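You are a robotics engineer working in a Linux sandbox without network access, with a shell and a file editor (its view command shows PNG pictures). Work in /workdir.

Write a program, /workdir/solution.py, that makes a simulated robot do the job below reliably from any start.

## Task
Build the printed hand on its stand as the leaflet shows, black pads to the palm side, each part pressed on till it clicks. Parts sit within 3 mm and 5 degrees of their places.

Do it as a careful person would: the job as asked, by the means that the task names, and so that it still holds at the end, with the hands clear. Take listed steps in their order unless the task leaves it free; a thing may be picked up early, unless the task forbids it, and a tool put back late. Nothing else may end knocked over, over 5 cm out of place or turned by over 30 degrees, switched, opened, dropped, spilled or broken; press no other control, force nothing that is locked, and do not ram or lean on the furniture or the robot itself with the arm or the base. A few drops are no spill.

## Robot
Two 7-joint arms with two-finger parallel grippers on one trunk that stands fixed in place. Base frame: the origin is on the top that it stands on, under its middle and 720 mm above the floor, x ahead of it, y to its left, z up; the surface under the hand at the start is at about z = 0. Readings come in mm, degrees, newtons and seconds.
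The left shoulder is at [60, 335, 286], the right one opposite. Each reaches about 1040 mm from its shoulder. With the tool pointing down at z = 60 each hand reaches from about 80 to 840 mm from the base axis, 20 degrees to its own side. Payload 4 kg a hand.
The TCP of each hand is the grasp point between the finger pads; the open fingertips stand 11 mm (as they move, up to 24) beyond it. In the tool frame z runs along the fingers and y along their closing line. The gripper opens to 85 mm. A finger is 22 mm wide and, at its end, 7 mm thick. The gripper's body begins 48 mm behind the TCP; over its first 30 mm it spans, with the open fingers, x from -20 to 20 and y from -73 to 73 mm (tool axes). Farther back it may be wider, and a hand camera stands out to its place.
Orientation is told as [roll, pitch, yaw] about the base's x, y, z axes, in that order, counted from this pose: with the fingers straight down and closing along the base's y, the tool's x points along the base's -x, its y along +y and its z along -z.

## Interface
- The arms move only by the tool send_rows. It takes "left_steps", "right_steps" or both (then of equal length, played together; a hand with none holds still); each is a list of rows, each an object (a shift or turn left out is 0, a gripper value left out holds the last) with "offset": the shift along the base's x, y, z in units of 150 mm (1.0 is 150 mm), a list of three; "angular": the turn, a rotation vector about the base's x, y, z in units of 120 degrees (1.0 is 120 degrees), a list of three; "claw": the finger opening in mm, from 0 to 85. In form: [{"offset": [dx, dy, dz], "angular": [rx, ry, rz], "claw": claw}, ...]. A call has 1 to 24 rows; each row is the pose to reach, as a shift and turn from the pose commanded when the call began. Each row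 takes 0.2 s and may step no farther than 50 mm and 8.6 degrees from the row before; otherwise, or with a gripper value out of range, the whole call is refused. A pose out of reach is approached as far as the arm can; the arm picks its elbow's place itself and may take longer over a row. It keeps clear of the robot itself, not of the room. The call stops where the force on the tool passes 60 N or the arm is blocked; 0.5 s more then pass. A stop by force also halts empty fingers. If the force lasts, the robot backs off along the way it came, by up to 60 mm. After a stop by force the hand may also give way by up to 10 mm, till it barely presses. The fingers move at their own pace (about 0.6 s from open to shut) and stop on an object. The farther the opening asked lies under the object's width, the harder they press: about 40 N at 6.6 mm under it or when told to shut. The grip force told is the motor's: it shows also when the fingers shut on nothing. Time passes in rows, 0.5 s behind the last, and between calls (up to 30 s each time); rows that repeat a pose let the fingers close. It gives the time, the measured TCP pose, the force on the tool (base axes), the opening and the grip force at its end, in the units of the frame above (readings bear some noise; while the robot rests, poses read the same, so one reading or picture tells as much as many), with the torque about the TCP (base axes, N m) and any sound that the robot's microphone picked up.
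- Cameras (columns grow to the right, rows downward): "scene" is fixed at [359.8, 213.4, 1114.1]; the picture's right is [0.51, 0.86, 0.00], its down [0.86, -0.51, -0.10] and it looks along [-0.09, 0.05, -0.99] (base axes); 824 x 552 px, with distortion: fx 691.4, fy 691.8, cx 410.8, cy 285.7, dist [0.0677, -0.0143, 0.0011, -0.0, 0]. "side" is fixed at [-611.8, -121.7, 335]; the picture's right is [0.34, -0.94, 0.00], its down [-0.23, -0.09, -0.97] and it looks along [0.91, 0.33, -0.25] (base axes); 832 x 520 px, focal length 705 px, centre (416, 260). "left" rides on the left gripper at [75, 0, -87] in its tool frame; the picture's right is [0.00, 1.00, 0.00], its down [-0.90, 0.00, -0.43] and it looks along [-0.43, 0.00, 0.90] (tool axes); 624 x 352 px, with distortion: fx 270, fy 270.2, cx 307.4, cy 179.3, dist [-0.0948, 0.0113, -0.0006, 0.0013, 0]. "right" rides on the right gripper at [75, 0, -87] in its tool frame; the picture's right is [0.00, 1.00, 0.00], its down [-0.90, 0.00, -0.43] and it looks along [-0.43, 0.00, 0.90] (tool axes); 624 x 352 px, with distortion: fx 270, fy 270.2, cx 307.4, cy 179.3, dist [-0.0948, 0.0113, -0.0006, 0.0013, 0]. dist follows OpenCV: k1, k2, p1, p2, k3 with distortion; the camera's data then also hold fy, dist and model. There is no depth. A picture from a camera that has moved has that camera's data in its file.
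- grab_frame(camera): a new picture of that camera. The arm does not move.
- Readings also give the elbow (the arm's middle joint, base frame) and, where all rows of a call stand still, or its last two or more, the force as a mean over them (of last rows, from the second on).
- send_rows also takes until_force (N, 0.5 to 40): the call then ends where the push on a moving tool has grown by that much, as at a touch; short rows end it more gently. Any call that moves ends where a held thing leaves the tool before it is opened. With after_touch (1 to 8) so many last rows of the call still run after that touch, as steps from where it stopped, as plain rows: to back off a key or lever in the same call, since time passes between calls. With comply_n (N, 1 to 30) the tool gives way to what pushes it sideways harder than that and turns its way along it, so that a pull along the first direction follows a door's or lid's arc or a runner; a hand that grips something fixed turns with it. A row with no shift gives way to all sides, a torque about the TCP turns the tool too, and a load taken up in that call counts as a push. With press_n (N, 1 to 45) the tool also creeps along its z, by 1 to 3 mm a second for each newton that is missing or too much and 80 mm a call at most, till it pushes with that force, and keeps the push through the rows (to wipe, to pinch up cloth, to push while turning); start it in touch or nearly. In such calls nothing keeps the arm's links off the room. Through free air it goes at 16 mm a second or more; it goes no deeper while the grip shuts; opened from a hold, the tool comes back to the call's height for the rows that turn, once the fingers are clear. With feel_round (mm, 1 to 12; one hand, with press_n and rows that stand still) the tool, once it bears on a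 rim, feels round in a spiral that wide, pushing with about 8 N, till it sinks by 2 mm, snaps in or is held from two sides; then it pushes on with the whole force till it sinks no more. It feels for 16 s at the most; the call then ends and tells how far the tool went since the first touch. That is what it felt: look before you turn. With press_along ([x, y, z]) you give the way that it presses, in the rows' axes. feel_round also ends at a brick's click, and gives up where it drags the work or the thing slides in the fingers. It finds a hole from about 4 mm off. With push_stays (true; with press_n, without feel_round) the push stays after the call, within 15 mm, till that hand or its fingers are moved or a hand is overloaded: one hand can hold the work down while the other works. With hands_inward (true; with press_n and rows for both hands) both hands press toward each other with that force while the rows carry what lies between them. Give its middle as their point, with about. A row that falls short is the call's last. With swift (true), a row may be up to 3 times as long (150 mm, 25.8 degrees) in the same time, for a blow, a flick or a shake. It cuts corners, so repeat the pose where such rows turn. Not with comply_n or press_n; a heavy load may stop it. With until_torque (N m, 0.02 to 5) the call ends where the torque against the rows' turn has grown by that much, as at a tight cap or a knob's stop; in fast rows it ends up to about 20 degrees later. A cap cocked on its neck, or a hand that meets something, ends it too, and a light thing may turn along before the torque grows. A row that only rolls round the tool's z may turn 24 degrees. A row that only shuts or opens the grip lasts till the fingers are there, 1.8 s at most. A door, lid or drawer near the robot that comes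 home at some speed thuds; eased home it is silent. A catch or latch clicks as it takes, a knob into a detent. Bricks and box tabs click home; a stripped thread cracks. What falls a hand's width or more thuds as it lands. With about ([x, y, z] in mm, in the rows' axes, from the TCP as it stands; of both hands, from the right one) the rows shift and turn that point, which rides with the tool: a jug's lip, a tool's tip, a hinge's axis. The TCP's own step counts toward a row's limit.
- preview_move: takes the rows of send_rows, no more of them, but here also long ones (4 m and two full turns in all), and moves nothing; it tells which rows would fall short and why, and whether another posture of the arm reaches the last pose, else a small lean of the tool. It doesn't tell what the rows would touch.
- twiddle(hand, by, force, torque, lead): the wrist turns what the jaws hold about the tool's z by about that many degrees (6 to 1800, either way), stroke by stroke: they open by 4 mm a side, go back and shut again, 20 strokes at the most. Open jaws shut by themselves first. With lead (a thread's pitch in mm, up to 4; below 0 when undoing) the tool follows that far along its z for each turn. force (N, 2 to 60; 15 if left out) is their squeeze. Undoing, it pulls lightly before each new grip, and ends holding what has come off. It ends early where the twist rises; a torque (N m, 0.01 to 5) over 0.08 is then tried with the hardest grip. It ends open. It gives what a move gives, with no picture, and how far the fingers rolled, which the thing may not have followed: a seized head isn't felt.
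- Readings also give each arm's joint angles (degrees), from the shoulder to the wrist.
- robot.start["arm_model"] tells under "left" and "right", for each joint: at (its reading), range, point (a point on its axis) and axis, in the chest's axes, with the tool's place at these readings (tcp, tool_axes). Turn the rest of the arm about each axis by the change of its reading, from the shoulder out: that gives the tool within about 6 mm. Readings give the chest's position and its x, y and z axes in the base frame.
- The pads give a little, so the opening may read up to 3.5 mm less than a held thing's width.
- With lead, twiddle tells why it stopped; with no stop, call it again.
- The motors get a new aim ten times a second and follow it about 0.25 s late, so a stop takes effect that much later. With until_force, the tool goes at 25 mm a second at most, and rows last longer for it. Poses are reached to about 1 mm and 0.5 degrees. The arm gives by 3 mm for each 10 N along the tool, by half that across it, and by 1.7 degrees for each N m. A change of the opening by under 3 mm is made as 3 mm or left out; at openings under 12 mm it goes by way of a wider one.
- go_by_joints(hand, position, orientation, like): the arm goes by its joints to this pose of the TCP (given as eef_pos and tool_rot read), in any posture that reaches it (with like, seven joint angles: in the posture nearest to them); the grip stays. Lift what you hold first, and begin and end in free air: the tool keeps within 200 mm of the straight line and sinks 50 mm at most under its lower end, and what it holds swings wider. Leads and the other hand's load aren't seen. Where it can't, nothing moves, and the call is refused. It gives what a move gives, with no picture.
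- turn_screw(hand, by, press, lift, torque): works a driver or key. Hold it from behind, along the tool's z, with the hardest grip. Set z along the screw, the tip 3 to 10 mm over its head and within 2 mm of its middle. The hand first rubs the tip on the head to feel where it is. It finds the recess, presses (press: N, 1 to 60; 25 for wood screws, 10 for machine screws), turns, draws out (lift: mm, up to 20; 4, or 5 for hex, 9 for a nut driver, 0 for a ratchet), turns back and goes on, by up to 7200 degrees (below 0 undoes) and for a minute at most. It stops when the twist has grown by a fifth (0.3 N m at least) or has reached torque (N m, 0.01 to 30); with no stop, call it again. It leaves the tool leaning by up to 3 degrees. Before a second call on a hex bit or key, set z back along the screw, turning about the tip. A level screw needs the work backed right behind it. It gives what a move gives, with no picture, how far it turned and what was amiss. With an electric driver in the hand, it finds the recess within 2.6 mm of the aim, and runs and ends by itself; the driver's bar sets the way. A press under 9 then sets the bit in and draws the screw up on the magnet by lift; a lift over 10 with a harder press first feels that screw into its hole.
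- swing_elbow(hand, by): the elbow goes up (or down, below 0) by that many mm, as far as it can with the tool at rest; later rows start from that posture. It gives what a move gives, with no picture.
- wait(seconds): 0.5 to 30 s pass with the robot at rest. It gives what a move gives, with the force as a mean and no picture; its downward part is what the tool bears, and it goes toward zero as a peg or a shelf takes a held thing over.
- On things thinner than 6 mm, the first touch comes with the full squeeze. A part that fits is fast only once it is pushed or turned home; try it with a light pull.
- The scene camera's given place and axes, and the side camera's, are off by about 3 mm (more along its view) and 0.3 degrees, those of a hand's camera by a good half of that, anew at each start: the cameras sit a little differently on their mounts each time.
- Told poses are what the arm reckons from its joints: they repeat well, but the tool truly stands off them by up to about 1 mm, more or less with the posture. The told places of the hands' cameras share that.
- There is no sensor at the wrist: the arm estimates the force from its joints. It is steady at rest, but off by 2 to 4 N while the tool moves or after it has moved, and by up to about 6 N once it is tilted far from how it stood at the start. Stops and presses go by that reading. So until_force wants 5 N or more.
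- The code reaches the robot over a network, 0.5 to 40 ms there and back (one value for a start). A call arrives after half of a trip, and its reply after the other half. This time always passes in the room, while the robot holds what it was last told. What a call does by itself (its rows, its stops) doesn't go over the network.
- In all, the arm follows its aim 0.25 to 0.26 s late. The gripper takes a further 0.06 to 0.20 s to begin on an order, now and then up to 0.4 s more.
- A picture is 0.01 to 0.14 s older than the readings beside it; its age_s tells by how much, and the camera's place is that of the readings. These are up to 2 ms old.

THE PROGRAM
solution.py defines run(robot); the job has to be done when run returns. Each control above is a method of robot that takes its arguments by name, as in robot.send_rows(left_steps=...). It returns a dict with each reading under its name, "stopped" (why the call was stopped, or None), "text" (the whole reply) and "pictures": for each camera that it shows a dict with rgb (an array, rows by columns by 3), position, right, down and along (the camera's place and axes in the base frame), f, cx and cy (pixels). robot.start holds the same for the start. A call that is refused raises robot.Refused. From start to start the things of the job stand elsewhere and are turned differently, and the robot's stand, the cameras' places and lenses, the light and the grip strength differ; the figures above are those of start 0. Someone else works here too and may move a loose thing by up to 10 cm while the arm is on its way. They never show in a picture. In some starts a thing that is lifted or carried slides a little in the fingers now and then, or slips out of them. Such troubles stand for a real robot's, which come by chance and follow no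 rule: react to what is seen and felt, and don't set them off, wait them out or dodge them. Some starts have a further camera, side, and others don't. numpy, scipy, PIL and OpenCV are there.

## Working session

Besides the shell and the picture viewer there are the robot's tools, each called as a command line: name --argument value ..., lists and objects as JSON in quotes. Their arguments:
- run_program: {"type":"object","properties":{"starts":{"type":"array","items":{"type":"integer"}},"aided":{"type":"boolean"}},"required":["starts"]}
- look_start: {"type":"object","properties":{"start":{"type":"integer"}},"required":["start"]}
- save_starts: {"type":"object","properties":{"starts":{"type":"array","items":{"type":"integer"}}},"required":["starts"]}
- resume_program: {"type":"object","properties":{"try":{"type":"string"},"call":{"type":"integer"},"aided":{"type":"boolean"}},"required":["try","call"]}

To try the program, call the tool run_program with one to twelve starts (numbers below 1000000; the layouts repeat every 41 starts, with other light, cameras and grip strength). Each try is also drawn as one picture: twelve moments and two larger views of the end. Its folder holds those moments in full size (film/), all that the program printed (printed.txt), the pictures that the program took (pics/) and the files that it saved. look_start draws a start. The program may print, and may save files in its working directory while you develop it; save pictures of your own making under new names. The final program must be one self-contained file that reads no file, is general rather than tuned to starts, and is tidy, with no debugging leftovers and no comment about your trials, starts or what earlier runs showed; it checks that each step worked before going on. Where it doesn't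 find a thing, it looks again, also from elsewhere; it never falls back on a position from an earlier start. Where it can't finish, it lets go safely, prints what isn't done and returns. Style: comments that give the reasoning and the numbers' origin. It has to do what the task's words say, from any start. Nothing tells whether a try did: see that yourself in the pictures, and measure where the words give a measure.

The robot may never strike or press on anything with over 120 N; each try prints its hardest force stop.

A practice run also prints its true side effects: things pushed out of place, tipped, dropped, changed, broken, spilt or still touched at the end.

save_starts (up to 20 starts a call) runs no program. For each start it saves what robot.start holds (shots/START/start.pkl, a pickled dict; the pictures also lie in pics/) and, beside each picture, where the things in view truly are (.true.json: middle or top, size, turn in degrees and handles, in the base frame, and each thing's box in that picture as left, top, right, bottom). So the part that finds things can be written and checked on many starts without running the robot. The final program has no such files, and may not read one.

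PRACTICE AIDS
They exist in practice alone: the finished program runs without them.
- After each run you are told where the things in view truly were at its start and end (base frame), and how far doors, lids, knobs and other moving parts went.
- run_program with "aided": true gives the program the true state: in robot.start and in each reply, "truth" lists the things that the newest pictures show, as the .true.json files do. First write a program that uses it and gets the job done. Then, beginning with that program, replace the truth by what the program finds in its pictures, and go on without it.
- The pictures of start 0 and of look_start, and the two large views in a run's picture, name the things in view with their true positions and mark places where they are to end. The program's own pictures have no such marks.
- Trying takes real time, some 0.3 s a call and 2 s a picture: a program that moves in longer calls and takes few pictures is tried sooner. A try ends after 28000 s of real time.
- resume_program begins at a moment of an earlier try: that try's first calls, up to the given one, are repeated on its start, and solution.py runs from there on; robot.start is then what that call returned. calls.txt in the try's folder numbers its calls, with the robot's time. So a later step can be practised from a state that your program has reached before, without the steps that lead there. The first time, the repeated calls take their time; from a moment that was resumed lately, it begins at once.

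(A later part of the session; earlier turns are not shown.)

```bash
cd /workdir; cmp solution.py dev/solution_031.py && echo same; wc -l src/*; cat dev/rp.py | head -80; ls runs 2>/dev/null | tail -10; ls
```

```text
same
  222 src/a_model.py
  144 src/a_parts.py
  206 src/b_arm.py
  390 src/c_sight.py
  209 src/d_bench.py
  342 src/e_plan.py
  381 src/f_job.py
 1894 total
# replay helpers: views of a logged run
from sol import *
import os,types
BYOWN={p.name:p for p in PARTS}; TN={p.name:n for n,p in BYNAME.items()}
class Run:
    def __init__(s,name):
        s.dir=glob.glob(f'/workdir/runs/*{name}')[-1] if not os.path.isdir(name) else name; s.name=os.path.basename(s.dir).replace('start','')
        s.log=pickle.load(open(s.dir+'/log.pkl','rb')); s.start=pickle.load(open(s.dir+'/start.pkl','rb'))
        s.files=[f for f in sorted(glob.glob(s.dir+'/pics/*.png'),key=lambda f:int(os.path.basename(f).split('_')[0])) if not os.path.basename(f).startswith('000')]
        s.grabs=[e for e in s.log if e[1]=='grab_frame']; assert len(s.files)==len(s.grabs),(len(s.files),len(s.grabs))
        s.file={e[0]:f for e,f in zip(s.grabs,s.files)}
        s.last=[e for e in s.log if e[5]][-1][5]
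    def e(s,n): return s.log[n-1]
    def pic(s,n): return dict(s.e(n)[3]['cam'],rgb=cv2.imread(s.file[n])[...,::-1])
    def arms(s,n):
        out={}
        rd=next((e[3] for e in s.log[:n][::-1] if isinstance(e[3],dict) and 'left_eef_pos' in e[3]),s.start)
        for side in('left','right'):
            a=Arm(s,side); a.read(rd); st=s.e(n)[5][side]
            a.pose,a.hold,a.held,a.opening=st[0],st[3],BYOWN.get(st[4]),st[5]; a.mount,a.stand=s.last[side][1:3]; out[side]=a
        return out
    def view(s,n):
        A=s.arms(n); b=Bench.__new__(Bench); b.arms=list(A.values()); cam=s.e(n)[2]['camera']
        b.robot=types.SimpleNamespace(grab_frame=lambda camera:{'pictures':{camera:s.pic(n)}})
        v=b.picture(A.get(cam)); v.n=n; v.run=s; return v
    def tagged(s,*tags): return [e[0] for e in s.grabs if e[4] in tags]
    def T(s,n): return s.e(n)[3]['T']
    def true(s,n,part):
        t=s.T(n)[TN[part.name]]; return shift(z=t['centre'][2]-part.height/2 if t['centre'][2]>part.height/2+2 else 0)@flat(*t['centre'][:2],t['yaw'])@shift(-14.3*(part is PALM))
def runs(*pats): return [Run(d) for p in pats for d in sorted(glob.glob(f'/workdir/runs/{p}')) if os.path.exists(d+'/log.pkl')]
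def bench_of(r):
    b=Bench(r); A=r.arms(len(r.log)); b.arms=list(A.values())
    for a in b.arms: a.held=None
    st=A['right'].stand; b.stand=flat(*st[:2,3],yaw_of(st)); t=r.T(r.grabs[-1][0])['leaflet']; b.leaflet=flat(*t['centre'][:2],t['yaw']); return b
def terr(r,n,t):
    P=r.true(n,t.part); return np.r_[(t.pose-P)[:2,3],wrap(yaw_of(t.pose)-yaw_of(P))]
031_start28717
031_start28722
031_start28723
031_start28735
032_start32802
032_start32809
032_start32813
032_start32821
032_start32830
032_start32836
dev
pics
runs
shots
solution.py
src
src_015
src_019
src_020
src_022
src_023b
src_027
src_027b
src_028
src_029
src_030
src_031
start0
v
```

```bash
cd /workdir; cat src/d_bench.py
```

```text
# ---------------------------------------------------------------------- bench

PATCH = SQUARE * (15, 15, 0)    # as much of the bench as a part covers


class Thing:
    """A loose part on the bench, as far as it is known."""

    def __init__(self, colour, pose, part=None, sure=False):
        self.colour, self.pose, self.part = colour, pose, part
        self.sure = sure        # whether its kind, place and pad side are settled
        self.seen = []          # its last blobs in the hand cameras' pictures
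        self.sights = 0         # how many such have agreed so far
        self.eyes = []          # where it has been looked at from

    def middle(self):
        return moved(self.pose, [self.part.middle if self.part else (0, 0, 18)])[0]

    def standing(self):
        return self.pose[2, 2] > 0.9

    def solids(self, skin):
        if self.sure:
            return self.part.solids(self.pose, skin)
        if self.part is PALM:
            return [box(self.pose, (-75, -13, 0), (75, 13, PALM.height), 3 * skin)]
        if self.part:
            return self.part.solids(self.pose, 3 * skin)
        return [box(self.pose, (-9, -9, 0), (9, 9, 46), 5 * skin)]

    def extent(self, solids):
        """Points that must all show for it to show whole; the stand's plate may hide its foot."""
        if self.part is PALM:
            return moved(self.pose, corners((-47, 0, 47), (-13, 13), [Palm.TOP]))
        height = self.part.height if self.part else 42
        points = moved(self.pose, corners((-9, 9), (-9, 9), (2, 18, height)))
        points[:, 2] = np.maximum(points[:, 2], PLATE[2] + 2)
        # Its place and height may be rough, but it is surely not inside anything else, nor does
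        # it reach up to the palm if it has rolled under that.
        gaps = np.minimum(distance(points, solids), distance(points * (1, 1, 1.4), solids))
        return points[gaps >= min(1, gaps.max())]

    def in_sight(self, view, solids):
        return view.resolves(self.middle()) and view.shows(self.extent(solids), solids).all()

    def identify(self, blob, guess, limit, lead):
        """Weighs a new sight of it with the last three, or alone: it may have been nudged since.

        The best guess must cost less than `limit`. It is sure once it beats each rival clearly
        in one view at least. A wrong guess seldom stays the best for long, so the `lead` needed
        is shared out among up to six sights.
        """
        for seen in [self.seen[-3:] + [blob]] + [[blob]] * bool(self.seen):
            best, *others = guess(seen)
            if best.cost < limit:
                self.part, self.pose, self.seen = best.part, best.pose, seen
                self.sights = self.sights + 1 if len(seen) > 1 else 1
                # Of a fallen part it is enough to know which end is its foot.
                axes = np.s_[:3, 1 if self.standing() else 2:3]
                rivals = [other for other in others if other.part is not best.part
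                          or (other.pose * best.pose)[axes].sum(0).min() < 0.75]
                self.sure = self.sights > 1 and all(
                    (rival.costs - best.costs).max() > lead / min(self.sights, 6)
                    for rival in rivals)
                return True
        return False


class Bench:
    """What stands where, kept up to date from every picture."""

    def __init__(self, robot):
        self.robot = robot
        self.arms = [Arm(robot, side) for side in ("left", "right")]
        self.stand = self.leaflet = None
        self.things, self.built = [], []
        self.unseen = np.zeros((0, 3))      # where a missing part could still be

    def other(self, arm):
        return self.arms[arm is self.arms[0]]

    def find(self, part):
        return next((thing for thing in self.things if thing.sure and thing.part is part), None)

    def coloured(self, colour):
        return [thing for thing in self.things if thing.colour == colour]

    def missing(self):
        return [part for part in PARTS if part not in self.built]

    def loose(self, colour):
        taken = self.built + [arm.held for arm in self.arms]
        return [part for part in PARTS if part.colour == colour and part not in taken]

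    def solids(self, spare, skip=(), stand=None):
        """All but the moving arms. With spare = 1 each is grown by how ill its place is known."""
        stand = self.stand if stand is None else stand
        solids = trunk_solids(6 * spare) + stand_solids(stand, spare)
        solids += leaflet_solids(self.leaflet, 9 * spare)
        for arm in self.arms:
            solids += arm.pillar(6 * spare)
        for part in self.built:
            solids += part.solids(stand @ part.seat, 0.5 * spare)
        for thing in self.things:
            solids += thing.solids(1.5 * spare) if thing not in skip else []
        return solids

    def grid(self, pitch, z, inset=0):
        return moved(self.stand, corners(*(np.arange(low + inset, high - inset, pitch)
                                           for low, high in zip(TABLE_LOW, TABLE_HIGH)), [z]))

    def picture(self, arm=None):
        """A new view from that arm's camera, or else from the fixed one."""
        name = arm.side if arm else "scene"
        blinds = [solid for each in self.arms if each is not arm for solid in each.solids(0)]
        if arm:
            blinds += finger_solids(arm.pose, arm.opening) + arm.solids(0)[:1]
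        for each in self.arms:
            blinds += each.held.solids(each.pose @ each.hold, 8) if each.held else []
        return View(self.robot.grab_frame(camera=name)["pictures"][name], blinds, arm)

    def look(self, arm=None):
        view = self.picture(arm)
        self.take_in(view)
        return view

    def take_in(self, view):
        self.take_in_palm(view)
        for colour in HUES:
            self.take_in_colour(view, colour)
        around = [view.shows(self.unseen + way, self.solids(0)) for way in PATCH]
        self.unseen = self.unseen[~(np.all(around, 0) & view.resolves(self.unseen))]
        view.channels.clear()       # things keep their views, and these would take 5 MB each

    def take_in_palm(self, view):
        if not self.loose("white"):
            return
        thing = next((thing for thing in self.things if thing.part is PALM), None)
        if not thing:
            pose = find_palm(view, self.grid(100, 0, 40), self.solids(0))
            if pose is None:
                return
            thing = Thing("white", pose, PALM)
            self.things.append(thing)
        solids = self.solids(0, [thing])
        if thing.sure or not (view.exact and thing.in_sight(view, solids)):
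            return
        thing.eyes.append(view.pose[:3, 3])
        # Seen end on, it fits both ways round to within 10 %; from a side they differ by 25 %.
        fits = thing.identify(view, lambda views: guess_palm(views, thing.pose, solids),
                              limit=PALM.faint, lead=0.33)
        # From some sides the bench shines like its top, so one bad look doesn't rule it out.
        if not fits and len(thing.eyes) > thing.sights + 1:
            self.things.remove(thing)

    def take_in_colour(self, view, colour):
        """Forgets what is no longer there, notes what is new, and examines what shows whole."""
        parts, found = self.loose(colour), list(blobs(view, colour))
        screens = self.solids(0.5, self.coloured(colour))
        for thing in self.coloured(colour):
            there = any(covers(blob, thing.middle()) for blob in found)
            if not parts or (not there and thing.in_sight(view, screens)):
                self.things.remove(thing)
        for blob in sorted(found, key=lambda blob: -blob.area) if parts else []:
            if any(covers(blob, moved(self.stand @ part.seat, [part.middle])[0])
                   for part in self.built if part.colour == colour):
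                continue
            owners = [thing for thing in self.coloured(colour) if covers(blob, thing.middle())]
            owners = owners or self.note(blob, colour)
            if not (owners and view.exact and owners[0].in_sight(view, screens)):
                continue
            for thing in owners:
                thing.eyes.append(view.pose[:3, 3])
            # Rough sightings may well be of one and the same thing; two examined ones are not.
            thing = max(owners, key=attrgetter("sights"))
            if thing.sure or sum(bool(each.seen) for each in owners) > 1:
                continue
            # A pad that is seen squarely covers 10 to 30 % of a part. Chance makes up to 6 % after
            # two sights, and 2 % after four.
            if thing.identify(blob, lambda seen: guess_part(parts, seen, self),
                              limit=0.15, lead=0.16):
                self.settle_twins(thing, owners)

    def note(self, blob, colour):
        """Makes a new thing of a blob, unless it is a glimpse of something known."""
        view = blob.view
        spot = view.on_level(blob.pixel, 18)
        at = moved(inverse(self.stand), [spot])[0, :2]
        known = leaflet_solids(self.leaflet, 4) + trunk_solids(4)
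        for thing in self.coloured(colour):
            known += thing.solids(4 if thing.sure else 1)
        for part in set(self.built) - {PALM}:
            known += part.solids(self.stand @ part.seat, 8 * (part.colour == colour))
        # The smallest part shows 300 square mm; a third of it may do.
        if (blob.area > 100 * view.scale(spot) ** 2 and ((TABLE_LOW < at) & (at < TABLE_HIGH)).all()
                and view.resolves(spot) and view.shows([spot], known)[0]):
            self.things.append(Thing(colour, shift(*spot[:2])))
            return self.things[-1:]
        return []

    def settle_twins(self, thing, owners):
        """No two things stand on one spot, and there is only one of each part."""
        for other in self.coloured(thing.colour):
            if other is thing:
                continue
            if other in owners or length(other.middle() - thing.middle()) < 16:
                self.things.remove(other)
            elif thing.sure and other.sure and other.part is thing.part:
                other.sure, other.seen, other.eyes = False, [], []
```

```bash
cd /workdir; cmp solution.py dev/solution_031.py && echo same; cat src/f_job.py
```

```text
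same
# ------------------------------------------------------------------------ job

TRIES = 12      # at one part; a stop on the bench takes one, and so does each setback
ROUND = 24      # so many looks with the hand cameras cover the whole bench


class Job:
    """The work itself, each step checked before the next."""

    def __init__(self, robot):
        self.bench = Bench(robot)
        self.plan = Planner(self.bench)
        self.lens = {arm: View(robot.start["pictures"][arm.side]) for arm in self.bench.arms}
        self.busy = None        # the arm that is away from its rest
        self.overviews = []     # the first, wide pictures
        self.looks = 0

    # Getting about.

    def rest(self, arm):
        if not self.travel(arm, self.plan.rests[arm][0]):
            raise Setback(f"the {arm.side} arm finds no way to its rest")
        self.busy = None

    def travel(self, arm, goal, opening=None):
        """Takes the hand to the goal, its fingers as narrow as may be; tells if there was a way."""
        if self.busy not in (arm, None):
            self.rest(self.busy)
        if opening and opening < arm.opening - 3:
            arm.fingers(opening)
        # The robot has its own idea of a clear way; a leg that it refuses is planned round.
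        solids, refused = self.plan.obstacles(arm, resting=False), []
        while len(refused) < 4 and (route := self.plan.route(arm, goal, solids, refused)):
            self.busy = arm
            try:
                for pose, joints in route:
                    arm.swing(pose, joints)
            except self.bench.robot.Refused:
                refused.append(np.array([arm.joints, joints]))
                continue
            if opening and opening > arm.opening + 3:
                arm.fingers(opening)
            return True
        return False

    # Finding things.

    def get_bearings(self):
        """Finds the stand and the leaflet, and with them where the arms may go."""
        bench, views = self.bench, self.overviews
        views += [bench.picture(arm) for arm in [None] + bench.arms]
        # At 350 mm the fingers are well above the leaflet, the tallest thing on the bench. An
        # arm may hide the stand, so they draw in and then part till it shows.
        for turn, draw in ((0, 0), (0, 120), (20, 0)):
            for arm in bench.arms:
                polar = arm.polar(arm.aim[None])
                polar[0, :2] += turn * arm.outward, -draw
                polar[0, 1:3] = np.maximum(polar[0, 1:3], (260, 350))
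                arm.move(arm.line(arm.unpolar(polar)[0]), WIDE)
            views += [bench.picture(arm) for arm in [None] + bench.arms]
            found = (pose for pose in map(find_stand, views[-6:]) if pose is not None)
            bench.stand = next(found, None)
            if bench.stand is not None:
                break
        else:
            raise DeadEnd("the stand isn't to be seen")
        bench.leaflet = find_leaflet(views, bench.stand)
        for arm in bench.arms:
            self.plan.choose_rest(arm)

    def get_ready(self):
        """Takes the arms out of the fixed camera's view, and then calibrates their own."""
        bench, views = self.bench, self.overviews
        # The arm that is farther out goes first, so that the other needn't pass it.
        for arm in sorted(bench.arms, key=lambda arm: -arm.aim[1, 3] * arm.outward):
            self.rest(arm)
        views.append(bench.picture())
        bench.leaflet = find_leaflet(views, bench.stand)
        for view in views[::-1]:
            bench.take_in(view)
        for arm in bench.arms:
            if arm.stand is None:
                self.calibrate(arm)
        views.clear()

    def calibrate(self, arm):
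        """Views of the stand from four sides tell how the camera sits, and where the stand is."""
        bench, views = self.bench, []
        sides = np.array([bench.stand @ flat(yaw=yaw) for yaw in range(0, 360, 90)])
        sides = sides[np.argsort(arm.polar(sides @ DOWN)[:, 3])]    # the wrist turns one way
        # Where the hand can't be right over the stand, it gets as near to that as it can.
        shifts = itertools.product((0, -30, 30, -70), (0, -35, 35), (0, 40), (0, -25, 25, -45, 45))
        shifts = np.array([flat(yaw=yaw) @ shift(x + 10, y, z)
                           for x, y, z, yaw in sorted(shifts, key=lambda each: np.abs(each).sum())])
        # The first, high view makes sure of what stands round about before the hand goes low.
        for side, height in zip(sides[[0, 0, 1, 2, 3]], (300, 85, 125, 85, 125)):
            tools = side @ shifts @ shift(z=height) @ DOWN
            tools = tools[self.plan.room_to_look(arm, tools) > 12]
            if any(self.travel(arm, tool, WIDE) for tool in tools[:3]):
                views.append(bench.picture(arm))
                if len(views) == 1:
                    self.overviews += views
                    bench.leaflet = find_leaflet(self.overviews, bench.stand)
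                    bench.take_in(views[0])
        if len(views) < 3:
            raise Setback(f"the {arm.side} hand can't get round the stand")
        solids = [solid for thing in bench.things for solid in thing.solids(1)]
        # The fixed camera may place it 15 mm wrong, about as much as a fit pulls in.
        start = next(pose for pose in (find_stand(views[0]), bench.stand) if pose is not None)
        # The mounts are off by some 2 mm (more along the view) and 0.2 degrees.
        best = fit(views, "white", STAND, start, (8, 8, 0.7, 0.1, 0.1, 2), (16, 9, 5, 3, 2, 2),
                   solids, (2, 2, 3, 0.2, 0.2, 0.25))
        if best.missed > 0.3:       # a true fit misses under 10 %, a false one half or more
            raise Setback("the stand doesn't show clearly")
        arm.mount = arm.mount @ best.mount
        arm.stand = shift(z=best.pose[2, 3]) @ flat(*best.pose[:2, 3], yaw_of(best.pose))
        bench.stand = flat(*best.pose[:2, 3], yaw_of(best.pose))
        for view in views[1:]:
            bench.take_in(view)

    def look_from_best(self, spots, worth):
        # Till the palm is found, the fingers stay above its height.
        lowest = 130 if self.bench.loose("white") and not self.bench.coloured("white") else 85
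        for arm, tool in self.plan.best_views(self.lens, spots, worth, lowest, self.busy)[:6]:
            if self.travel(arm, tool, WIDE):
                self.bench.look(arm)
                return True
        return False

    def inspect(self, things):
        """Looks at the things from where their sides show that haven't been seen yet."""
        headings = np.exp(1j * np.radians(range(0, 360, 30)))

        def shown(thing, eyes):
            """How well each side shows; beyond 220 mm a pad gets too small in the picture."""
            away = np.reshape(eyes, (-1, 3)) - thing.middle()
            square = unit(away)[:, :2] @ np.array([headings.real, headings.imag])
            return np.clip(square, 0, 0.65) * np.minimum(220 / length(away), 1)[:, None] ** 2

        def worth(eyes):
            news = [shown(thing, eyes) - 0.9 * shown(thing, thing.eyes).max(0, initial=0)
                    for thing in things]
            return np.maximum(news, 0).sum(2).T

        screens = [self.bench.solids(1, [thing]) for thing in things]
        return self.look_from_best([(thing.extent(solids), solids)
                                    for thing, solids in zip(things, screens)], worth)

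    def search(self):
        """Looks at as much as it can of the bench that is still unseen, the nearer part first."""
        bench, solids = self.bench, self.bench.solids(0)
        points = bench.unseen[distance(bench.unseen, solids) > 10]
        hand = (self.busy or bench.arms[0]).aim
        far = length(points - bench.stand[:3, 3]) + length(points - hand[:3, 3])
        points = points[np.argsort(far + self.plan.chance.uniform(0, 300, len(points)))]
        near, others = points[:25], points[25:]
        if len(near) and not self.look_from_best([(point + PATCH, solids) for point in near],
                                                 lambda eyes: length(eyes[:, None] - near) < 450):
            bench.unseen = others

    def survey(self, part):
        """Looks round till the part is known for sure; at first, till all of them are."""
        bench = self.bench
        for turn in range(5 * ROUND):
            if turn % ROUND == 0:
                bench.unseen = bench.grid(40, 15, 20)
            if turn and turn % (2 * ROUND) == 0:    # every other round starts afresh
                bench.things = [thing for thing in bench.things if thing.colour != part.colour]
            if turn % 8 == 0:       # by then the arms hide other places from the fixed camera
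                bench.look()
            wanted = PARTS if self.looks < ROUND and not bench.built else [part]
            colours = {each.colour for each in wanted if not bench.find(each)}
            if not colours:
                return bench.find(part)
            self.looks += 1
            doubtful = [thing for thing in bench.things
                        if not thing.sure and thing.colour in colours and len(thing.eyes) < 12]
            # Now and then it searches even so, lest a stubborn doubt take up all the looks.
            if not (doubtful and turn % 8 < 7 and self.inspect(doubtful)):
                self.search()
        raise DeadEnd(f"the {part.name} isn't to be found")

    # Handling parts.

    def recheck(self, arm, thing):
        """Measures the thing from close by; someone may have moved it meanwhile."""
        view, solids = self.bench.picture(arm), self.bench.solids(0, [thing])
        best = fit([view], thing.colour, thing.part.pieces, thing.pose, on_ground(2, 4), (7, 4, 2),
                   solids)
        if best.missed < thing.part.faint:
            thing.pose = best.pose
        elif screened(thing.extent(solids), view.pose[:3, 3], solids).mean() < 0.3:
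            # A fallen part that lies tilted on the plate's edge is placed up to 8 mm wrong from
            # afar. A wider search mends that; its grip has to be planned anew all the same.
            best = fit([view], thing.colour, thing.part.pieces, thing.pose, on_ground(5, 10),
                       (18, 12, 7, 4, 2), solids)
            thing.pose = best.pose
            if thing.standing() or best.missed > 0.5:
                self.bench.things.remove(thing)
                self.bench.take_in(view)
            raise Setback(f"the {thing.part.name} isn't where it was")

    def lift(self, thing, way):
        """Takes the thing; tells False, with nothing touched, if no route leads to it."""
        arm, part = way.arm, thing.part
        if not self.travel(arm, backed_off(thing.pose @ way.grip.tool), way.opening):
            return False
        self.recheck(arm, thing)
        self.plan.tried.append((part, arm, thing.pose @ way.grip.tool))
        try:
            if arm.touch(thing.pose @ way.grip.tool, 10):
                self.bench.things.remove(thing)
                raise Setback(f"the fingers met something on their way to the {part.name}")
            self.recheck(arm, thing)
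            if length((thing.pose @ way.grip.tool - arm.pose)[:3, 3]) > 1.2:
                arm.move(arm.line(thing.pose @ way.grip.tool, step=5))
            self.bench.things.remove(thing)
            arm.fingers(0)
            # The pads give by up to 3.5 mm; across its corners a link is 3.4 mm wider.
            if not part.width - 4 < arm.opening < way.grip.width + (2 if way.grip.direct else 6):
                arm.fingers(way.opening)
                raise Setback(f"the fingers didn't close squarely on the {part.name}")
            # The jaws centre and square the part; only its place along them stays as it was.
            arm.held, arm.hold = part, inverse(way.grip.tool)
            arm.hold[[0, 2], 3] = (inverse(arm.pose) @ thing.pose)[[0, 2], 3]
        finally:
            arm.move(arm.line(backed_off(arm.aim), step=14))
        return True

    def measure_hold(self, arm):
        """Finds out whether the part has slid in the fingers, and to where."""
        if not arm.holding():
            raise Setback(f"the {arm.held.name} has slipped out")
        pose = find_held(self.bench.picture(arm), arm)
        if pose is not None:
            arm.hold = inverse(arm.pose) @ pose

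    def carry(self, arm, pose):
        """Brings the held part to the pose and measures it in the fingers there."""
        if not self.travel(arm, pose @ inverse(arm.hold)):
            raise Setback(f"no clear way for the {arm.held.name}")
        self.measure_hold(arm)

    def let_go(self, arm, opening):
        arm.fingers(opening)
        arm.held = None
        arm.move(arm.line(backed_off(arm.aim), step=14))

    def set_down(self, arm, pose, opening):
        part = arm.held
        self.carry(arm, backed_off(pose @ inverse(arm.hold)) @ arm.hold)
        if not arm.touch(shift(z=8) @ pose @ inverse(arm.hold), 8):
            arm.touch(raised(shift(z=-6) @ pose @ inverse(arm.hold), 0.5), 6, step=2)
        self.bench.things.append(Thing(part.colour, pose, part))
        self.let_go(arm, opening)
        self.bench.look(arm)

    def press_on(self, arm):
        """Sets the held part on its peg and pushes till it clicks."""
        part = arm.held
        seat = arm.stand @ part.seat

        def tool(height):
            return shift(z=height) @ seat @ inverse(arm.hold)

        def height():
            return (arm.pose @ arm.hold - seat)[2, 3]

        self.carry(arm, shift(z=part.hover) @ seat)
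        arm.move(arm.line(tool(part.hover - 3)))
        arm.sounds.clear()
        if not arm.touch(tool(part.socket + 6), 8):
            for _ in range(3):
                if length((arm.pose - tool(0))[:2, 3]) > 0.6:
                    arm.move([tool(part.socket + 6)])
            arm.touch(tool(-12), 6)
        if height() < -9 and part.under:
            self.bench.built.remove(part.under)
            arm.move(arm.line(tool(part.hover), step=10))
            raise Setback(f"the {part.under.name} has come off again")
        # The peg's chamfer takes up 1.5 mm; farther off, the part comes to rest on its top.
        if part.socket / 2 < height() < part.socket + 5:
            arm.press(20, 1, feel_round=5)
        if not arm.clicked() and height() > part.socket - 3:
            arm.move(arm.line(tool(part.hover), step=10))
            raise Setback(f"the {part.name} doesn't go onto its peg")
        for force in (28, 36):      # push fits take up to 24 N
            if not arm.clicked():
                arm.press(force, 2.4)
        # One that is jammed would pull those under it apart; let go, it rights itself.
        self.let_go(arm, part.width + 12)
        if not arm.clicked():
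            self.bench.things.append(Thing(part.colour, seat, part, sure=True))
            raise Setback(f"the {part.name} didn't click")
        self.bench.built.append(part)

    def move_aside(self, thing, keep_off=None):
        """Puts the thing on a free spot; tells whether there was a way to do that."""
        ways = self.plan.ways_to_lift(thing, grips_for(thing))
        for way, pose in self.plan.stopovers(thing, ways, keep_off):
            goal = backed_off(pose @ way.grip.tool)
            if self.plan.can_carry(thing, way, goal) and self.lift(thing, way):
                self.set_down(way.arm, pose, way.opening)
                return True
        return False

    def add(self, part):
        """One go at the part: presses it on, or first moves it or what is in its way."""
        bench = self.bench
        thing = self.survey(part)
        others = sorted((other for other in bench.things if other.sure and other is not thing),
                        key=lambda other: length(other.middle() - thing.middle()))
        seated = part.solids(bench.stand @ part.seat, 0)
        if any(distance(other.extent([]), seated).min() < 20 and self.move_aside(other)
               for other in others):
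            return
        for way in self.plan.direct_ways(thing, self.busy)[:4]:
            goal = shift(z=part.hover) @ way.arm.stand @ part.seat @ way.grip.tool
            if self.plan.can_carry(thing, way, goal) and self.lift(thing, way):
                self.press_on(way.arm)
                return
        # A leaning hand comes low over the bench for some 130 mm.
        if not (self.move_aside(thing)
                or any(length(other.middle() - thing.middle()) < 130
                       and self.move_aside(other, thing.middle()) for other in others)):
            bench.things.remove(thing)
            raise Setback(f"the {part.name} can't be gripped where it is")

    def empty_hands(self):
        """Stands what a hand still holds on the bench, where it can be looked at afresh."""
        for arm in self.bench.arms:
            part, pose = arm.held, arm.pose @ arm.hold
            if not part:
                continue
            arm.fingers(0)
            if not arm.holding():
                arm.held, seat = None, arm.stand @ part.seat
                if length((pose - seat)[:2, 3]) < 5:    # it may have dropped onto its peg
                    self.bench.things.append(Thing(part.colour, seat, part, sure=True))
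                continue
            way = Way(0, arm, Grip(inverse(arm.hold), arm.opening, False), arm.opening + 17)
            for _, spot in self.plan.stopovers(Thing(part.colour, pose, part), [way]):
                if self.travel(arm, backed_off(spot @ way.grip.tool)):
                    self.set_down(arm, spot, way.opening)
                    break
            else:
                arm.touch(shift(z=-arm.aim[2, 3]) @ arm.aim, 6)
                self.let_go(arm, way.opening)

    def work(self):
        bench = self.bench
        self.get_bearings()
        tries = Counter()
        while bench.missing():
            part = bench.missing()[0]
            tries[part] += 1
            if tries[part] > TRIES:
                raise DeadEnd(f"the {part.name} isn't on after {TRIES} tries")
            try:
                self.empty_hands()
                if any(arm.stand is None for arm in bench.arms):
                    self.get_ready()
                self.add(part)
            except Setback as setback:
                print(f"Setback: {setback}.")

    def withdraw(self):
        self.empty_hands()
        if self.busy:
            self.rest(self.busy)


def run(robot):
    job = Job(robot)
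    for stage in (job.work, job.withdraw):
        try:
            stage()
        except (Setback, DeadEnd, robot.Refused) as trouble:
            print(f"Stopped: {trouble}.")
    left = [part.name for part in job.bench.missing()]
    print("Not pressed on: " + ", ".join(left) + "." if left else "The hand is built.")
```

```bash
cd /workdir; cat src/c_sight.py; cat dev/sol.py
```

```text
# ---------------------------------------------------------------------- sight

# Each colour's hue once the bench is balanced to grey, and how far off it may be seen.
HUES = {"red": (3, 14), "orange": (22, 13), "yellow": (44, 15), "green": (116, 32),
        "blue": (221, 28)}


class View:
    """A picture, its camera, and the moving things (blinds) that stood in its way."""

    def __init__(self, picture, blinds=(), arm=None):
        self.blinds, self.arm = list(blinds), arm
        self.told = camera_pose(picture)
        self.focal = np.array([picture["f"], picture.get("fy", picture["f"])], float)
        self.centre = np.array([picture["cx"], picture["cy"]], float)
        self.dist = np.array(picture.get("dist", np.zeros(5)), float)
        rgb = np.asarray(picture["rgb"], np.float32)
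        some = rgb[::4, ::4].reshape(-1, 3) + 1
        some = some[some.mean(1) >= np.percentile(some.mean(1), 35)]
        # Most of any picture is grey bench or white robot, which tells the colour cast.
        self.rgb = cv2.GaussianBlur(rgb / np.median(some / some.mean(1)[:, None], 0), (0, 0), 0.7)
        self.size = np.array(rgb.shape[1::-1])
        self.channels = {}

    @property
    def pose(self):
        return self.told @ self.arm.mount if self.arm else self.told

    @property
    def exact(self):
        """Whether it is from a hand camera that has been calibrated."""
        return self.arm is not None and self.arm.stand is not None

    def channel(self, colour):
        """How much of that colour each pixel has. It mixes linearly, so blur moves no edge."""
        if colour not in self.channels:
            if colour in HUES:
                hue, saturation, value = cv2.split(cv2.cvtColor(self.rgb, cv2.COLOR_RGB2HSV))
                near = np.clip((HUES[colour][1] - np.abs(wrap(hue - HUES[colour][0]))) / 6, 0, 1)
                self.channels[colour] = saturation * value * near
            else:
                self.channels[colour] = self.rgb.mean(2)
        return self.channels[colour]

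    def pixels(self, points, pose=None):
        """Where points in the base frame show, for the camera as it stood or at `pose`."""
        seen = moved(inverse(self.pose if pose is None else pose), points)
        x, y = np.moveaxis(seen[..., :2] / np.maximum(seen[..., 2:], 1), -1, 0)
        k1, k2, p1, p2, k3 = self.dist
        r = np.minimum(x * x + y * y, 2.6)      # the lens model only holds inside the picture
        gain = 1 + r * (k1 + r * (k2 + r * k3)) + np.clip(2 * (p1 * y + p2 * x), -0.1, 0.1)
        return np.stack([x * gain + p2 * r, y * gain + p1 * r], -1) * self.focal + self.centre

    def on_level(self, pixel, z):
        """The point at that height that shows at the pixel."""
        plain = ((np.array(pixel, float) - self.centre) / self.focal)[None, None]
        way = self.pose[:3, :3] @ np.r_[cv2.undistortPoints(plain, np.eye(3), self.dist).ravel(), 1]
        return self.pose[:3, 3] + way * (z - self.pose[2, 3]) / min(way[2], -1e-3)

    def scale(self, points):
        """Pixels to the mm there."""
        return self.focal[0] / np.maximum((points - self.pose[:3, 3]) @ self.pose[:3, 2], 1)

    def resolves(self, points):
        """Whether a fingertip there would show large enough, and steeply enough to be placed."""
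        steep = unit(self.pose[:3, 3] - points)[..., 2]
        return (steep > 0.4) & (steep * self.scale(points) > 0.3)

    def frames(self, pixels, border=3):
        return ((pixels > border) & (pixels < self.size - 1 - border)).all(-1)

    def shows(self, points, solids=()):
        return (self.frames(self.pixels(points))
                & ~screened(points, self.pose[:3, 3], self.blinds + list(solids)))


def sample(image, pixels):
    return map_coordinates(image, np.moveaxis(pixels[..., ::-1], -1, 0), order=1, mode="nearest")


def hull(pixels):
    """The indices of a convex outline, closed, and the outward normals of its sides."""
    loop = cv2.convexHull(pixels.astype(np.float32), returnPoints=False).ravel()
    loop = np.r_[loop, loop[0]]
    return loop, unit(np.diff(pixels[loop], axis=0))[:, ::-1] * (1, -1)


def faces(piece, pose, eye):
    towards = moved(inverse(pose), [eye])[0] - piece.corners.mean(0)
    return piece.facing is None or unit(towards) @ piece.facing > 0.2


def rim(view, camera, pieces, pose):
    """Points along a thing's outlines in a view, the outward normals there, and the signs."""
    points, normals, signs = [np.zeros((0, 3))], [np.zeros((0, 2))], [np.zeros(0)]
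    for piece in pieces:
        if not faces(piece, pose, camera[:3, 3]):
            continue
        pixels = view.pixels(moved(pose, piece.corners), camera)
        loop, outward = hull(pixels)
        run = np.r_[0, np.cumsum(length(np.diff(pixels[loop], axis=0)))]
        at = np.arange(1, run[-1], max(2, run[-1] / 160))
        along = np.transpose([np.interp(at, run, axis) for axis in piece.corners[loop].T])
        spots = view.pixels(moved(pose, along), camera)
        keep = np.ones(len(at), bool)
        for other in piece.hidden:
            if faces(other, pose, camera[:3, 3]):
                cover = view.pixels(moved(pose, other.corners), camera)
                edge, out = hull(cover)
                keep &= ((spots[:, None] - cover[edge[1:]]) * out).sum(2).max(1) > 2
        points.append(along[keep])
        normals.append(outward[np.searchsorted(run, at[keep]) - 1])
        signs.append(np.full(keep.sum(), piece.sign))
    return np.vstack(points), np.vstack(normals), np.concatenate(signs)


def edges(image, pixels, normals, signs, reach):
    """How far along each normal the picture has its edge, and whether it has one at all."""
    steps = np.arange(-np.ceil(reach) - 1.5, np.ceil(reach) + 1.6, 0.5)
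    profile = sample(image, pixels[:, None] + steps[:, None] * normals[:, None])
    drop = profile[:, :-4] + profile[:, 1:-3] - profile[:, 3:-1] - profile[:, 4:]
    drop = np.where(signs[:, None], drop * signs[:, None], np.abs(drop)) / 3
    before, here, after = drop[:, :-2], drop[:, 1:-1], drop[:, 2:]
    steps = steps[3:-3]
    peaks = here * (here >= before) * (here > after) * np.exp(-(steps / reach) ** 2)
    best = np.arange(len(pixels)), peaks.argmax(1)
    bend = np.minimum(before[best] - 2 * here[best] + after[best], -1e-6)
    offsets = steps[best[1]] + np.clip(0.25 * (before[best] - after[best]) / bend, -0.25, 0.25)
    return offsets, peaks[best] > 1.1       # grey levels a pixel; the grain gives under one


def nudge(change):
    return shift(*change[:3]) @ spin(change[3:6])


Fit = namedtuple("Fit", "pose mount missed")    # missed: the share of the outline without an edge


def fit(views, colour, pieces, pose, spread, reaches, solids=(), mount_spread=(0,) * 6):
    """Moves a thing's outlines onto the edges in the views.

    The spreads tell how far the thing (along and about its axes, set level) and the camera on
    its mount may well be off; each round looks for edges within the next of `reaches` pixels.
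    """
    spread = np.r_[spread, mount_spread].astype(float)
    change, steps = np.zeros(12), np.eye(12)[spread > 0] * 0.01
    level = shift(*pose[:3, 3]) @ flat(yaw=yaw_of(pose))
    attitude = inverse(level) @ pose

    def placed(change):
        return level @ nudge((change * spread)[:6]) @ attitude, nudge((change * spread)[6:])

    for reach in reaches:
        matches, looked = [], 0
        thing, mount = placed(change)
        for view in views:
            points, normals, signs = rim(view, view.pose @ mount, pieces, thing)
            pixels = view.pixels(moved(thing, points), view.pose @ mount)
            offsets, found = edges(view.channel(colour), pixels, normals, signs, reach)
            shown = view.shows(moved(thing, points), solids)
            looked, keep = looked + shown.sum(), shown & found
            matches.append((view, points[keep], normals[keep],
                            (pixels + offsets[:, None] * normals)[keep]))

        def gaps(change):
            thing, mount = placed(change)
            return np.concatenate(
                [((view.pixels(moved(thing, points), view.pose @ mount) - edge) * normals).sum(1)
                 for view, points, normals, edge in matches])

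        gap, step = gaps(change), np.zeros(len(steps))
        slopes = np.transpose([(gaps(change + little) - gap) * 100 for little in steps])
        for _ in range(4):
            # Wrong edges get little weight. Neighbouring points err together, so each one
            # counts as good to a whole pixel only.
            weighted = slopes.T / (1 + ((gap + slopes @ step) / (0.35 * reach)) ** 2)
            step = -np.linalg.solve(weighted @ slopes + np.eye(len(steps)),
                                    weighted @ gap + change[spread > 0])
        change[spread > 0] += step
    # Ten more points count as missed, so that a mere glimpse proves nothing.
    return Fit(*placed(change), 1 - (np.abs(gap + slopes @ step) < 1.3).sum() / (looked + 10))


def bright_rectangles(view, piece, area, solids=(), pegs=()):
    """Poses at which a level, rectangular piece best meets edges on all four of its sides.

    `area` holds the corners of the ground to search. Places before or behind the solids are
    left out. The yaw is found modulo 180. In a shadow the edges fade, but a row of `pegs` along
    the piece still shows as dark dots; it counts as much as the edges.
    """
    grain, (half_x, half_y, z) = 2.5, piece.corners.max(0)
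    x, y = np.meshgrid(*(np.arange(a, b, grain) for a, b in zip(area.min(0)[:2], area.max(0)[:2])))
    level = np.dstack([x, y, np.full_like(x, z)])
    image = sample(view.channel("white"), view.pixels(level))      # as seen from straight above
    image = cv2.GaussianBlur(np.log(image + 15), (0, 0), 0.8)
    eye, few = view.pose[:3, 3], level[::6, ::6]
    beyond = eye + (few - eye) * eye[2] / (eye[2] - z)
    shown = view.shows(beyond.reshape(-1, 3), solids).reshape(few.shape[:2]).astype(np.uint8)
    slopes, yaws = np.dstack(np.gradient(image)[::-1]), np.arange(-180, 0, 5)
    # The lesser of the two curvatures: a dot has both, an edge or a line only one.
    (yy, xy), (_, xx) = map(np.gradient, np.gradient(image))
    dots = np.tanh(cv2.dilate(xx + yy - np.hypot(xx - yy, 2 * xy), np.ones((3, 3))) / 0.04)
    patch = np.dstack(np.meshgrid(*[np.arange(-33, 34) * grain] * 2))
    scores = np.zeros((len(yaws),) + x.shape, np.float32)
    for score, yaw in zip(scores, yaws):
        axes = flat(yaw=yaw)[:2, :2].T.astype(np.float32)
        for (out, along), half, span in ((axes, half_x, half_y), (axes[::-1], half_y, half_x)):
            sides = np.exp(-((np.abs(patch @ out) - half) / 2) ** 2)
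            sides *= np.abs(patch @ along) < span - 2
            sides *= np.sign(patch @ out) / sides.sum()
            # Any step of 10 % in brightness counts fully, so a few harsh edges don't win.
            score -= cv2.filter2D(np.tanh(slopes @ out / 0.02), -1, sides) / 2
        if pegs:
            steps = np.round(np.outer(pegs, axes[0, ::-1]) / grain).astype(int)
            score += np.min([np.roll(dots, -step, (0, 1)) for step in steps], 0)
    best = scores.max(0) * cv2.resize(shown, x.shape[::-1], interpolation=cv2.INTER_NEAREST)
    # Three sides of four, as at the end of any bright bar, score 0.75; grain makes dots of 0.15.
    least = 0.95 if pegs else 0.8
    peaks = np.argwhere((best == cv2.dilate(best, np.ones((13, 13)))) & (best > least))
    return [flat(x[j, i], y[j, i], yaws[scores[:, j, i].argmax()])
            for j, i in peaks[np.argsort(-best[tuple(peaks.T)])][:3]]


def on_ground(mm, degrees):
    """The spread of a thing that can only slide and turn on the bench."""
    return mm, mm, 0, 0, 0, degrees


def find_stand(view):
    """The stand is a black block on a pale plate, somewhere before the robot."""
    for pose in bright_rectangles(view, STAND[0], corners((0, 780), (-720, 720), [0])):
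        best = fit([view], "white", STAND, pose, on_ground(6, 4), (5, 3, 2))
        block, *plate = sample(view.channel("white"), view.pixels(
            moved(best.pose, [(0, 0, SEAT_HEIGHT), (-52, 0, 6), (52, 0, 6)])))
        if block < 0.5 * min(plate):
            return best.pose
    return None


def find_leaflet(views, stand):
    """The leaflet is a white board behind the stand: brighter inside its rim than outside."""
    tries = stand @ np.array([flat(*place) for place in itertools.product(
        range(-220, 221, 11), range(160, 361, 9), range(-27, 28, 3))])
    border = np.array([side for k in np.linspace(-0.9, 0.9, 9)
                       for side in ((k, -1, 0), (k, 1, 0), (-1, k, 0), (1, k, 0))])
    rims = [moved(tries @ BOARD, border * BOARD_HALF + mm * np.trunc(border)) for mm in (-7, 7)]
    scores = 0
    for view in views:
        inner, outer = map(view.pixels, rims)
        image = np.log(view.channel("white") + 15)
        step = np.clip(sample(image, inner) - sample(image, outer) - 0.08, -0.1, 0.2)
        scores = scores + (step * view.frames(inner) * view.frames(outer)).sum(1)
    pieces = [Piece(moved(BOARD, SQUARE * BOARD_HALF), 1)]
    return fit(views, "white", pieces, tries[scores.argmax()], (15, 15, 0, 0, 0, 4), (8, 5, 4),
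               trunk_solids(0)).pose


# A patch of one colour: its convex outline, middle and area, and a cut-out (1 on it, 0 off it).
Blob = namedtuple("Blob", "view outline pixel area origin share", defaults=[None] * 5)


def middle_of(pixels):
    sums = cv2.moments(cv2.convexHull(pixels.astype(np.float32)))
    return np.array([sums["m10"], sums["m01"]]) / max(sums["m00"], 1)


def blobs(view, colour):
    amount = view.channel(colour)
    # The parts' saturation is 0.6 to 0.95; that of floor and walls stays under 0.4.
    mask = (amount > 9) & (amount > 0.42 * view.rgb.max(2))
    count, labels, stats, _ = cv2.connectedComponentsWithStats(mask.astype(np.uint8))
    # Measured against the colour close by, a shaded face counts as fully as a lit one.
    share = np.clip(amount / (0.7 * np.maximum(cv2.dilate(amount, np.ones((7, 7))), 16)), 0, 1)
    for label in range(1, count):
        left, top, width, height, area = stats[label]
        x, y = max(left - 30, 0), max(top - 30, 0)
        window = np.s_[y:top + height + 30, x:left + width + 30]
        own = (labels[window] == label).astype(np.uint8)
        # A part's side can lie in deep shadow, but its top is always lit.
        if area >= 25 and (amount[window] * own).max() > 22:
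            outline = (cv2.convexHull(cv2.findNonZero(own)) + (x, y)).astype(np.float32)
            yield Blob(view, outline, middle_of(outline), area, np.array([x, y]),
                       share[window] * cv2.dilate(own, np.ones((7, 7))))


def covers(blob, point):
    """Whether the point shows on the blob, give or take what the camera's place is off by."""
    inside = cv2.pointPolygonTest(blob.outline, blob.view.pixels([point])[0].tolist(), True)
    return inside / blob.view.scale(point) > (-2 if blob.view.exact else -9)


def misfit(blob, pieces, pose):
    """By what share of its area a blob differs from how a part would look at that pose."""
    drawn = np.zeros(np.array(blob.share.shape) * 2, np.uint8)
    pieces = [piece for piece in pieces if faces(piece, pose, blob.view.pose[:3, 3])]
    outlines = [blob.view.pixels(moved(pose, piece.corners)) for piece in pieces]
    # Each view is off by up to 2 mm with the arm's posture; that much of a shift is free.
    free = 2 * blob.view.scale(pose[:3, 3])
    origin = blob.origin - np.clip(blob.pixel - middle_of(np.vstack(outlines)), -free, free)
    for piece, pixels in zip(pieces, outlines):
        fine = np.round(np.clip((pixels - origin) * 2 + 0.5, -999, 999) * 16).astype(np.int32)
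        cv2.fillConvexPoly(drawn, cv2.convexHull(fine), 255 * (piece.sign > 0), shift=4)
    drawn = cv2.GaussianBlur(cv2.resize(drawn, blob.share.shape[::-1]), (0, 0), 1.4)
    share = np.minimum(drawn / np.float32(0.75 * 255), 1)
    # The 200 pixels added make a small, far blob count for less.
    return ((share - blob.share) ** 2).sum() / (blob.area + 200)


def outside(column, piece, pose):
    """The piece, cut off at an arm's column: the peg of a fallen link can hide in its foot."""
    out = (moved(pose, piece.corners) - column.pose[:3, 3]) * (1, 1, 0)
    push = unit(out) * np.maximum(column.skin - length(out), 0)[:, None]
    return piece._replace(corners=piece.corners + push @ pose[:3, :3])


Guess = namedtuple("Guess", "cost part pose costs")     # the cost is the mean of the views' costs


def guess_part(parts, seen, bench, lying=False):
    """Which of the parts, all of one colour, the blobs may show, and how: the best guess first."""
    def spot(z):
        return np.mean([blob.view.on_level(blob.pixel, z) for blob in seen], 0)

    def judged(part, pieces, pose):
        pieces = [outside(column, piece, pose) for piece in pieces]
        costs = np.array([misfit(blob, pieces, pose) for blob in seen])
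        return Guess(costs.mean(), part, pose, costs)

    column = min(bench.arms, key=lambda arm: length(arm.base - spot(0))).pillar(0)[0]
    rough, guesses = [], []
    for part, quarter in itertools.product(parts, range(4 if lying else 1)):
        z = HALF if lying else part.middle[2]
        middle = spot(z + ground_at(bench.stand, spot(z + PLATE[2] / 2)))
        poses = [shift(*middle) @ flat(yaw=90 * quarter + yaw) @ spin([90 * lying, 0, 0])
                 @ shift(*-part.middle) for yaw in range(0, 90, 15)]
        bare = [piece for piece in part.pieces if piece.sign > 0]
        rough.append(min((judged(part, bare, pose) for pose in poses), key=BY_COST))
    for _, part, pose, _ in sorted(rough, key=BY_COST)[:2 + lying]:
        # It may also lie on a rounded corner, which is 1.7 mm farther out than a side.
        for turn in range(0, 360, 45 if lying else 90):
            start = shift(z=1.7 * (turn % 90 > 0)) @ pose @ flat(yaw=turn)
            best = fit([blob.view for blob in seen], part.colour, part.pieces, start,
                       on_ground(3, 10), (5, 3, 2), [column] * lying)
            guesses.append(judged(part, part.pieces, best.pose))
    if not lying and min(guesses, key=BY_COST).cost > 0.06:
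        lost = [part for part in parts if not bench.find(part)]
        guesses += guess_part(lost or parts, seen, bench, lying=True)
    return sorted(guesses, key=BY_COST)


def guess_palm(views, pose, solids):
    """The palm's best fit either way round; a view's cost is the share of the outline missed."""
    # It may have been placed 15 mm wrong, or a whole peg along; a fit only pulls it in by 6 mm.
    starts = [pose @ shift(*way) for way in corners((0, -12, 12, -24, 24), (0, -10, 10), [0])]
    guesses = []
    for yaw in (0, 180):
        best = min((fit(views, "white", PALM.pieces, start @ flat(yaw=yaw), on_ground(6, 5),
                        (9, 5, 3, 2), solids) for start in starts), key=attrgetter("missed"))
        costs = np.array([fit([view], "white", PALM.pieces, best.pose, on_ground(1, 1), (2,),
                              solids).missed for view in views])
        guesses.append(Guess(costs.mean(), PALM, best.pose, costs))
    return sorted(guesses, key=BY_COST)


def find_palm(view, area, solids):
    """The palm's top is a bright bar with four pegs; a lower one at its end is for the thumb."""
    for pose in bright_rectangles(view, PALM.pieces[0], area, solids, Palm.PEGS):
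        best = guess_palm([view], pose, solids)[0]
        # Other things with a row of dots, such as the robot's own hands, miss 30 % or more.
        if best.cost < 0.26 and view.resolves(moved(best.pose, [PALM.middle])[0]):
            return best.pose
    return None


def find_held(view, arm):
    """Where the part in the arm's fingers is now, or None if the picture doesn't tell.

    The jaws shade its sides, so only its ends count. One picture can't tell a slide along the
    line of sight; the part is taken to have gone the way its weight pulls.
    """
    part = arm.held
    view.blinds = [box(arm.pose @ flat(yaw=yaw), (-12, arm.opening / 2 - 3.2, -30), (12, 50, 60))
                   for yaw in (0, 180) if part is not PALM]
    fits = []
    for drop in (0, 4, 8, 12):
        best = fit([view], part.colour, part.pieces, shift(z=-drop) @ arm.pose @ arm.hold,
                   part.play, (7, 4, 3, 2))
        fits.append(best._replace(missed=best.missed + drop / 150))     # short slides are likelier
    best = min(fits, key=attrgetter("missed"))
    return best.pose if best.missed < part.faint else None
import sys,glob,json,pickle,time
sys.path.insert(0,'/workdir/dev')
for _f in sorted(glob.glob('/workdir/src/*.py')): exec(compile(open(_f).read(),_f,'exec'))
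from montage import montage
from lay import truth
np.set_printoptions(suppress=True,precision=2,linewidth=190)
def start(s): return pickle.load(open(f'/workdir/shots/{s}/start.pkl','rb'))
def xyyaw(p): return np.r_[p[:2,3],yaw_of(p)]
def six(p): return np.r_[p[:3,3],spin_of(p)]
def overlay(view,items,centre=None,size=None,zoom=1):
    im=np.clip(view.rgb[...,::-1],0,255).astype(np.uint8); o=np.zeros(2)
    if centre is not None:
        c=view.pixels([centre])[0]; o=np.round(c)-size//2
        im=cv2.warpAffine(im,np.float32([[1,0,-o[0]],[0,1,-o[1]]]),(size,size))
    im=cv2.resize(im,None,fx=zoom,fy=zoom,interpolation=cv2.INTER_CUBIC)
    for pieces,pose,col in items:
        pts,n,sg=rim(view,view.pose,pieces,pose)
        if not len(pts): continue
        P=moved(pose,pts)
        for p,ok in zip((view.pixels(P)-o+.5)*zoom-.5,view.shows(P)):
            x,y=np.round(p).astype(int)
            if ok and 0<=x<im.shape[1] and 0<=y<im.shape[0]: im[y:y+1+(zoom<2),x:x+1+(zoom<2)]=col
    return im
def show(ims,cols,scale=1,labels=None): cv2.imwrite('/workdir/v/m.png',montage(ims,cols,scale,labels))
BYNAME={{'palm':'white palm','thumb link':'red thumb link','thumb tip':'red thumb tip'}.get(p.name,p.name):p for p in PARTS}
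def tpose(t): return shift(z=t['foot_top_z'][0] if 'foot_top_z' in t else 0)@flat(*t['centre'][:2],t['yaw'])@shift(-14.3*('palm' in t['name']))
```

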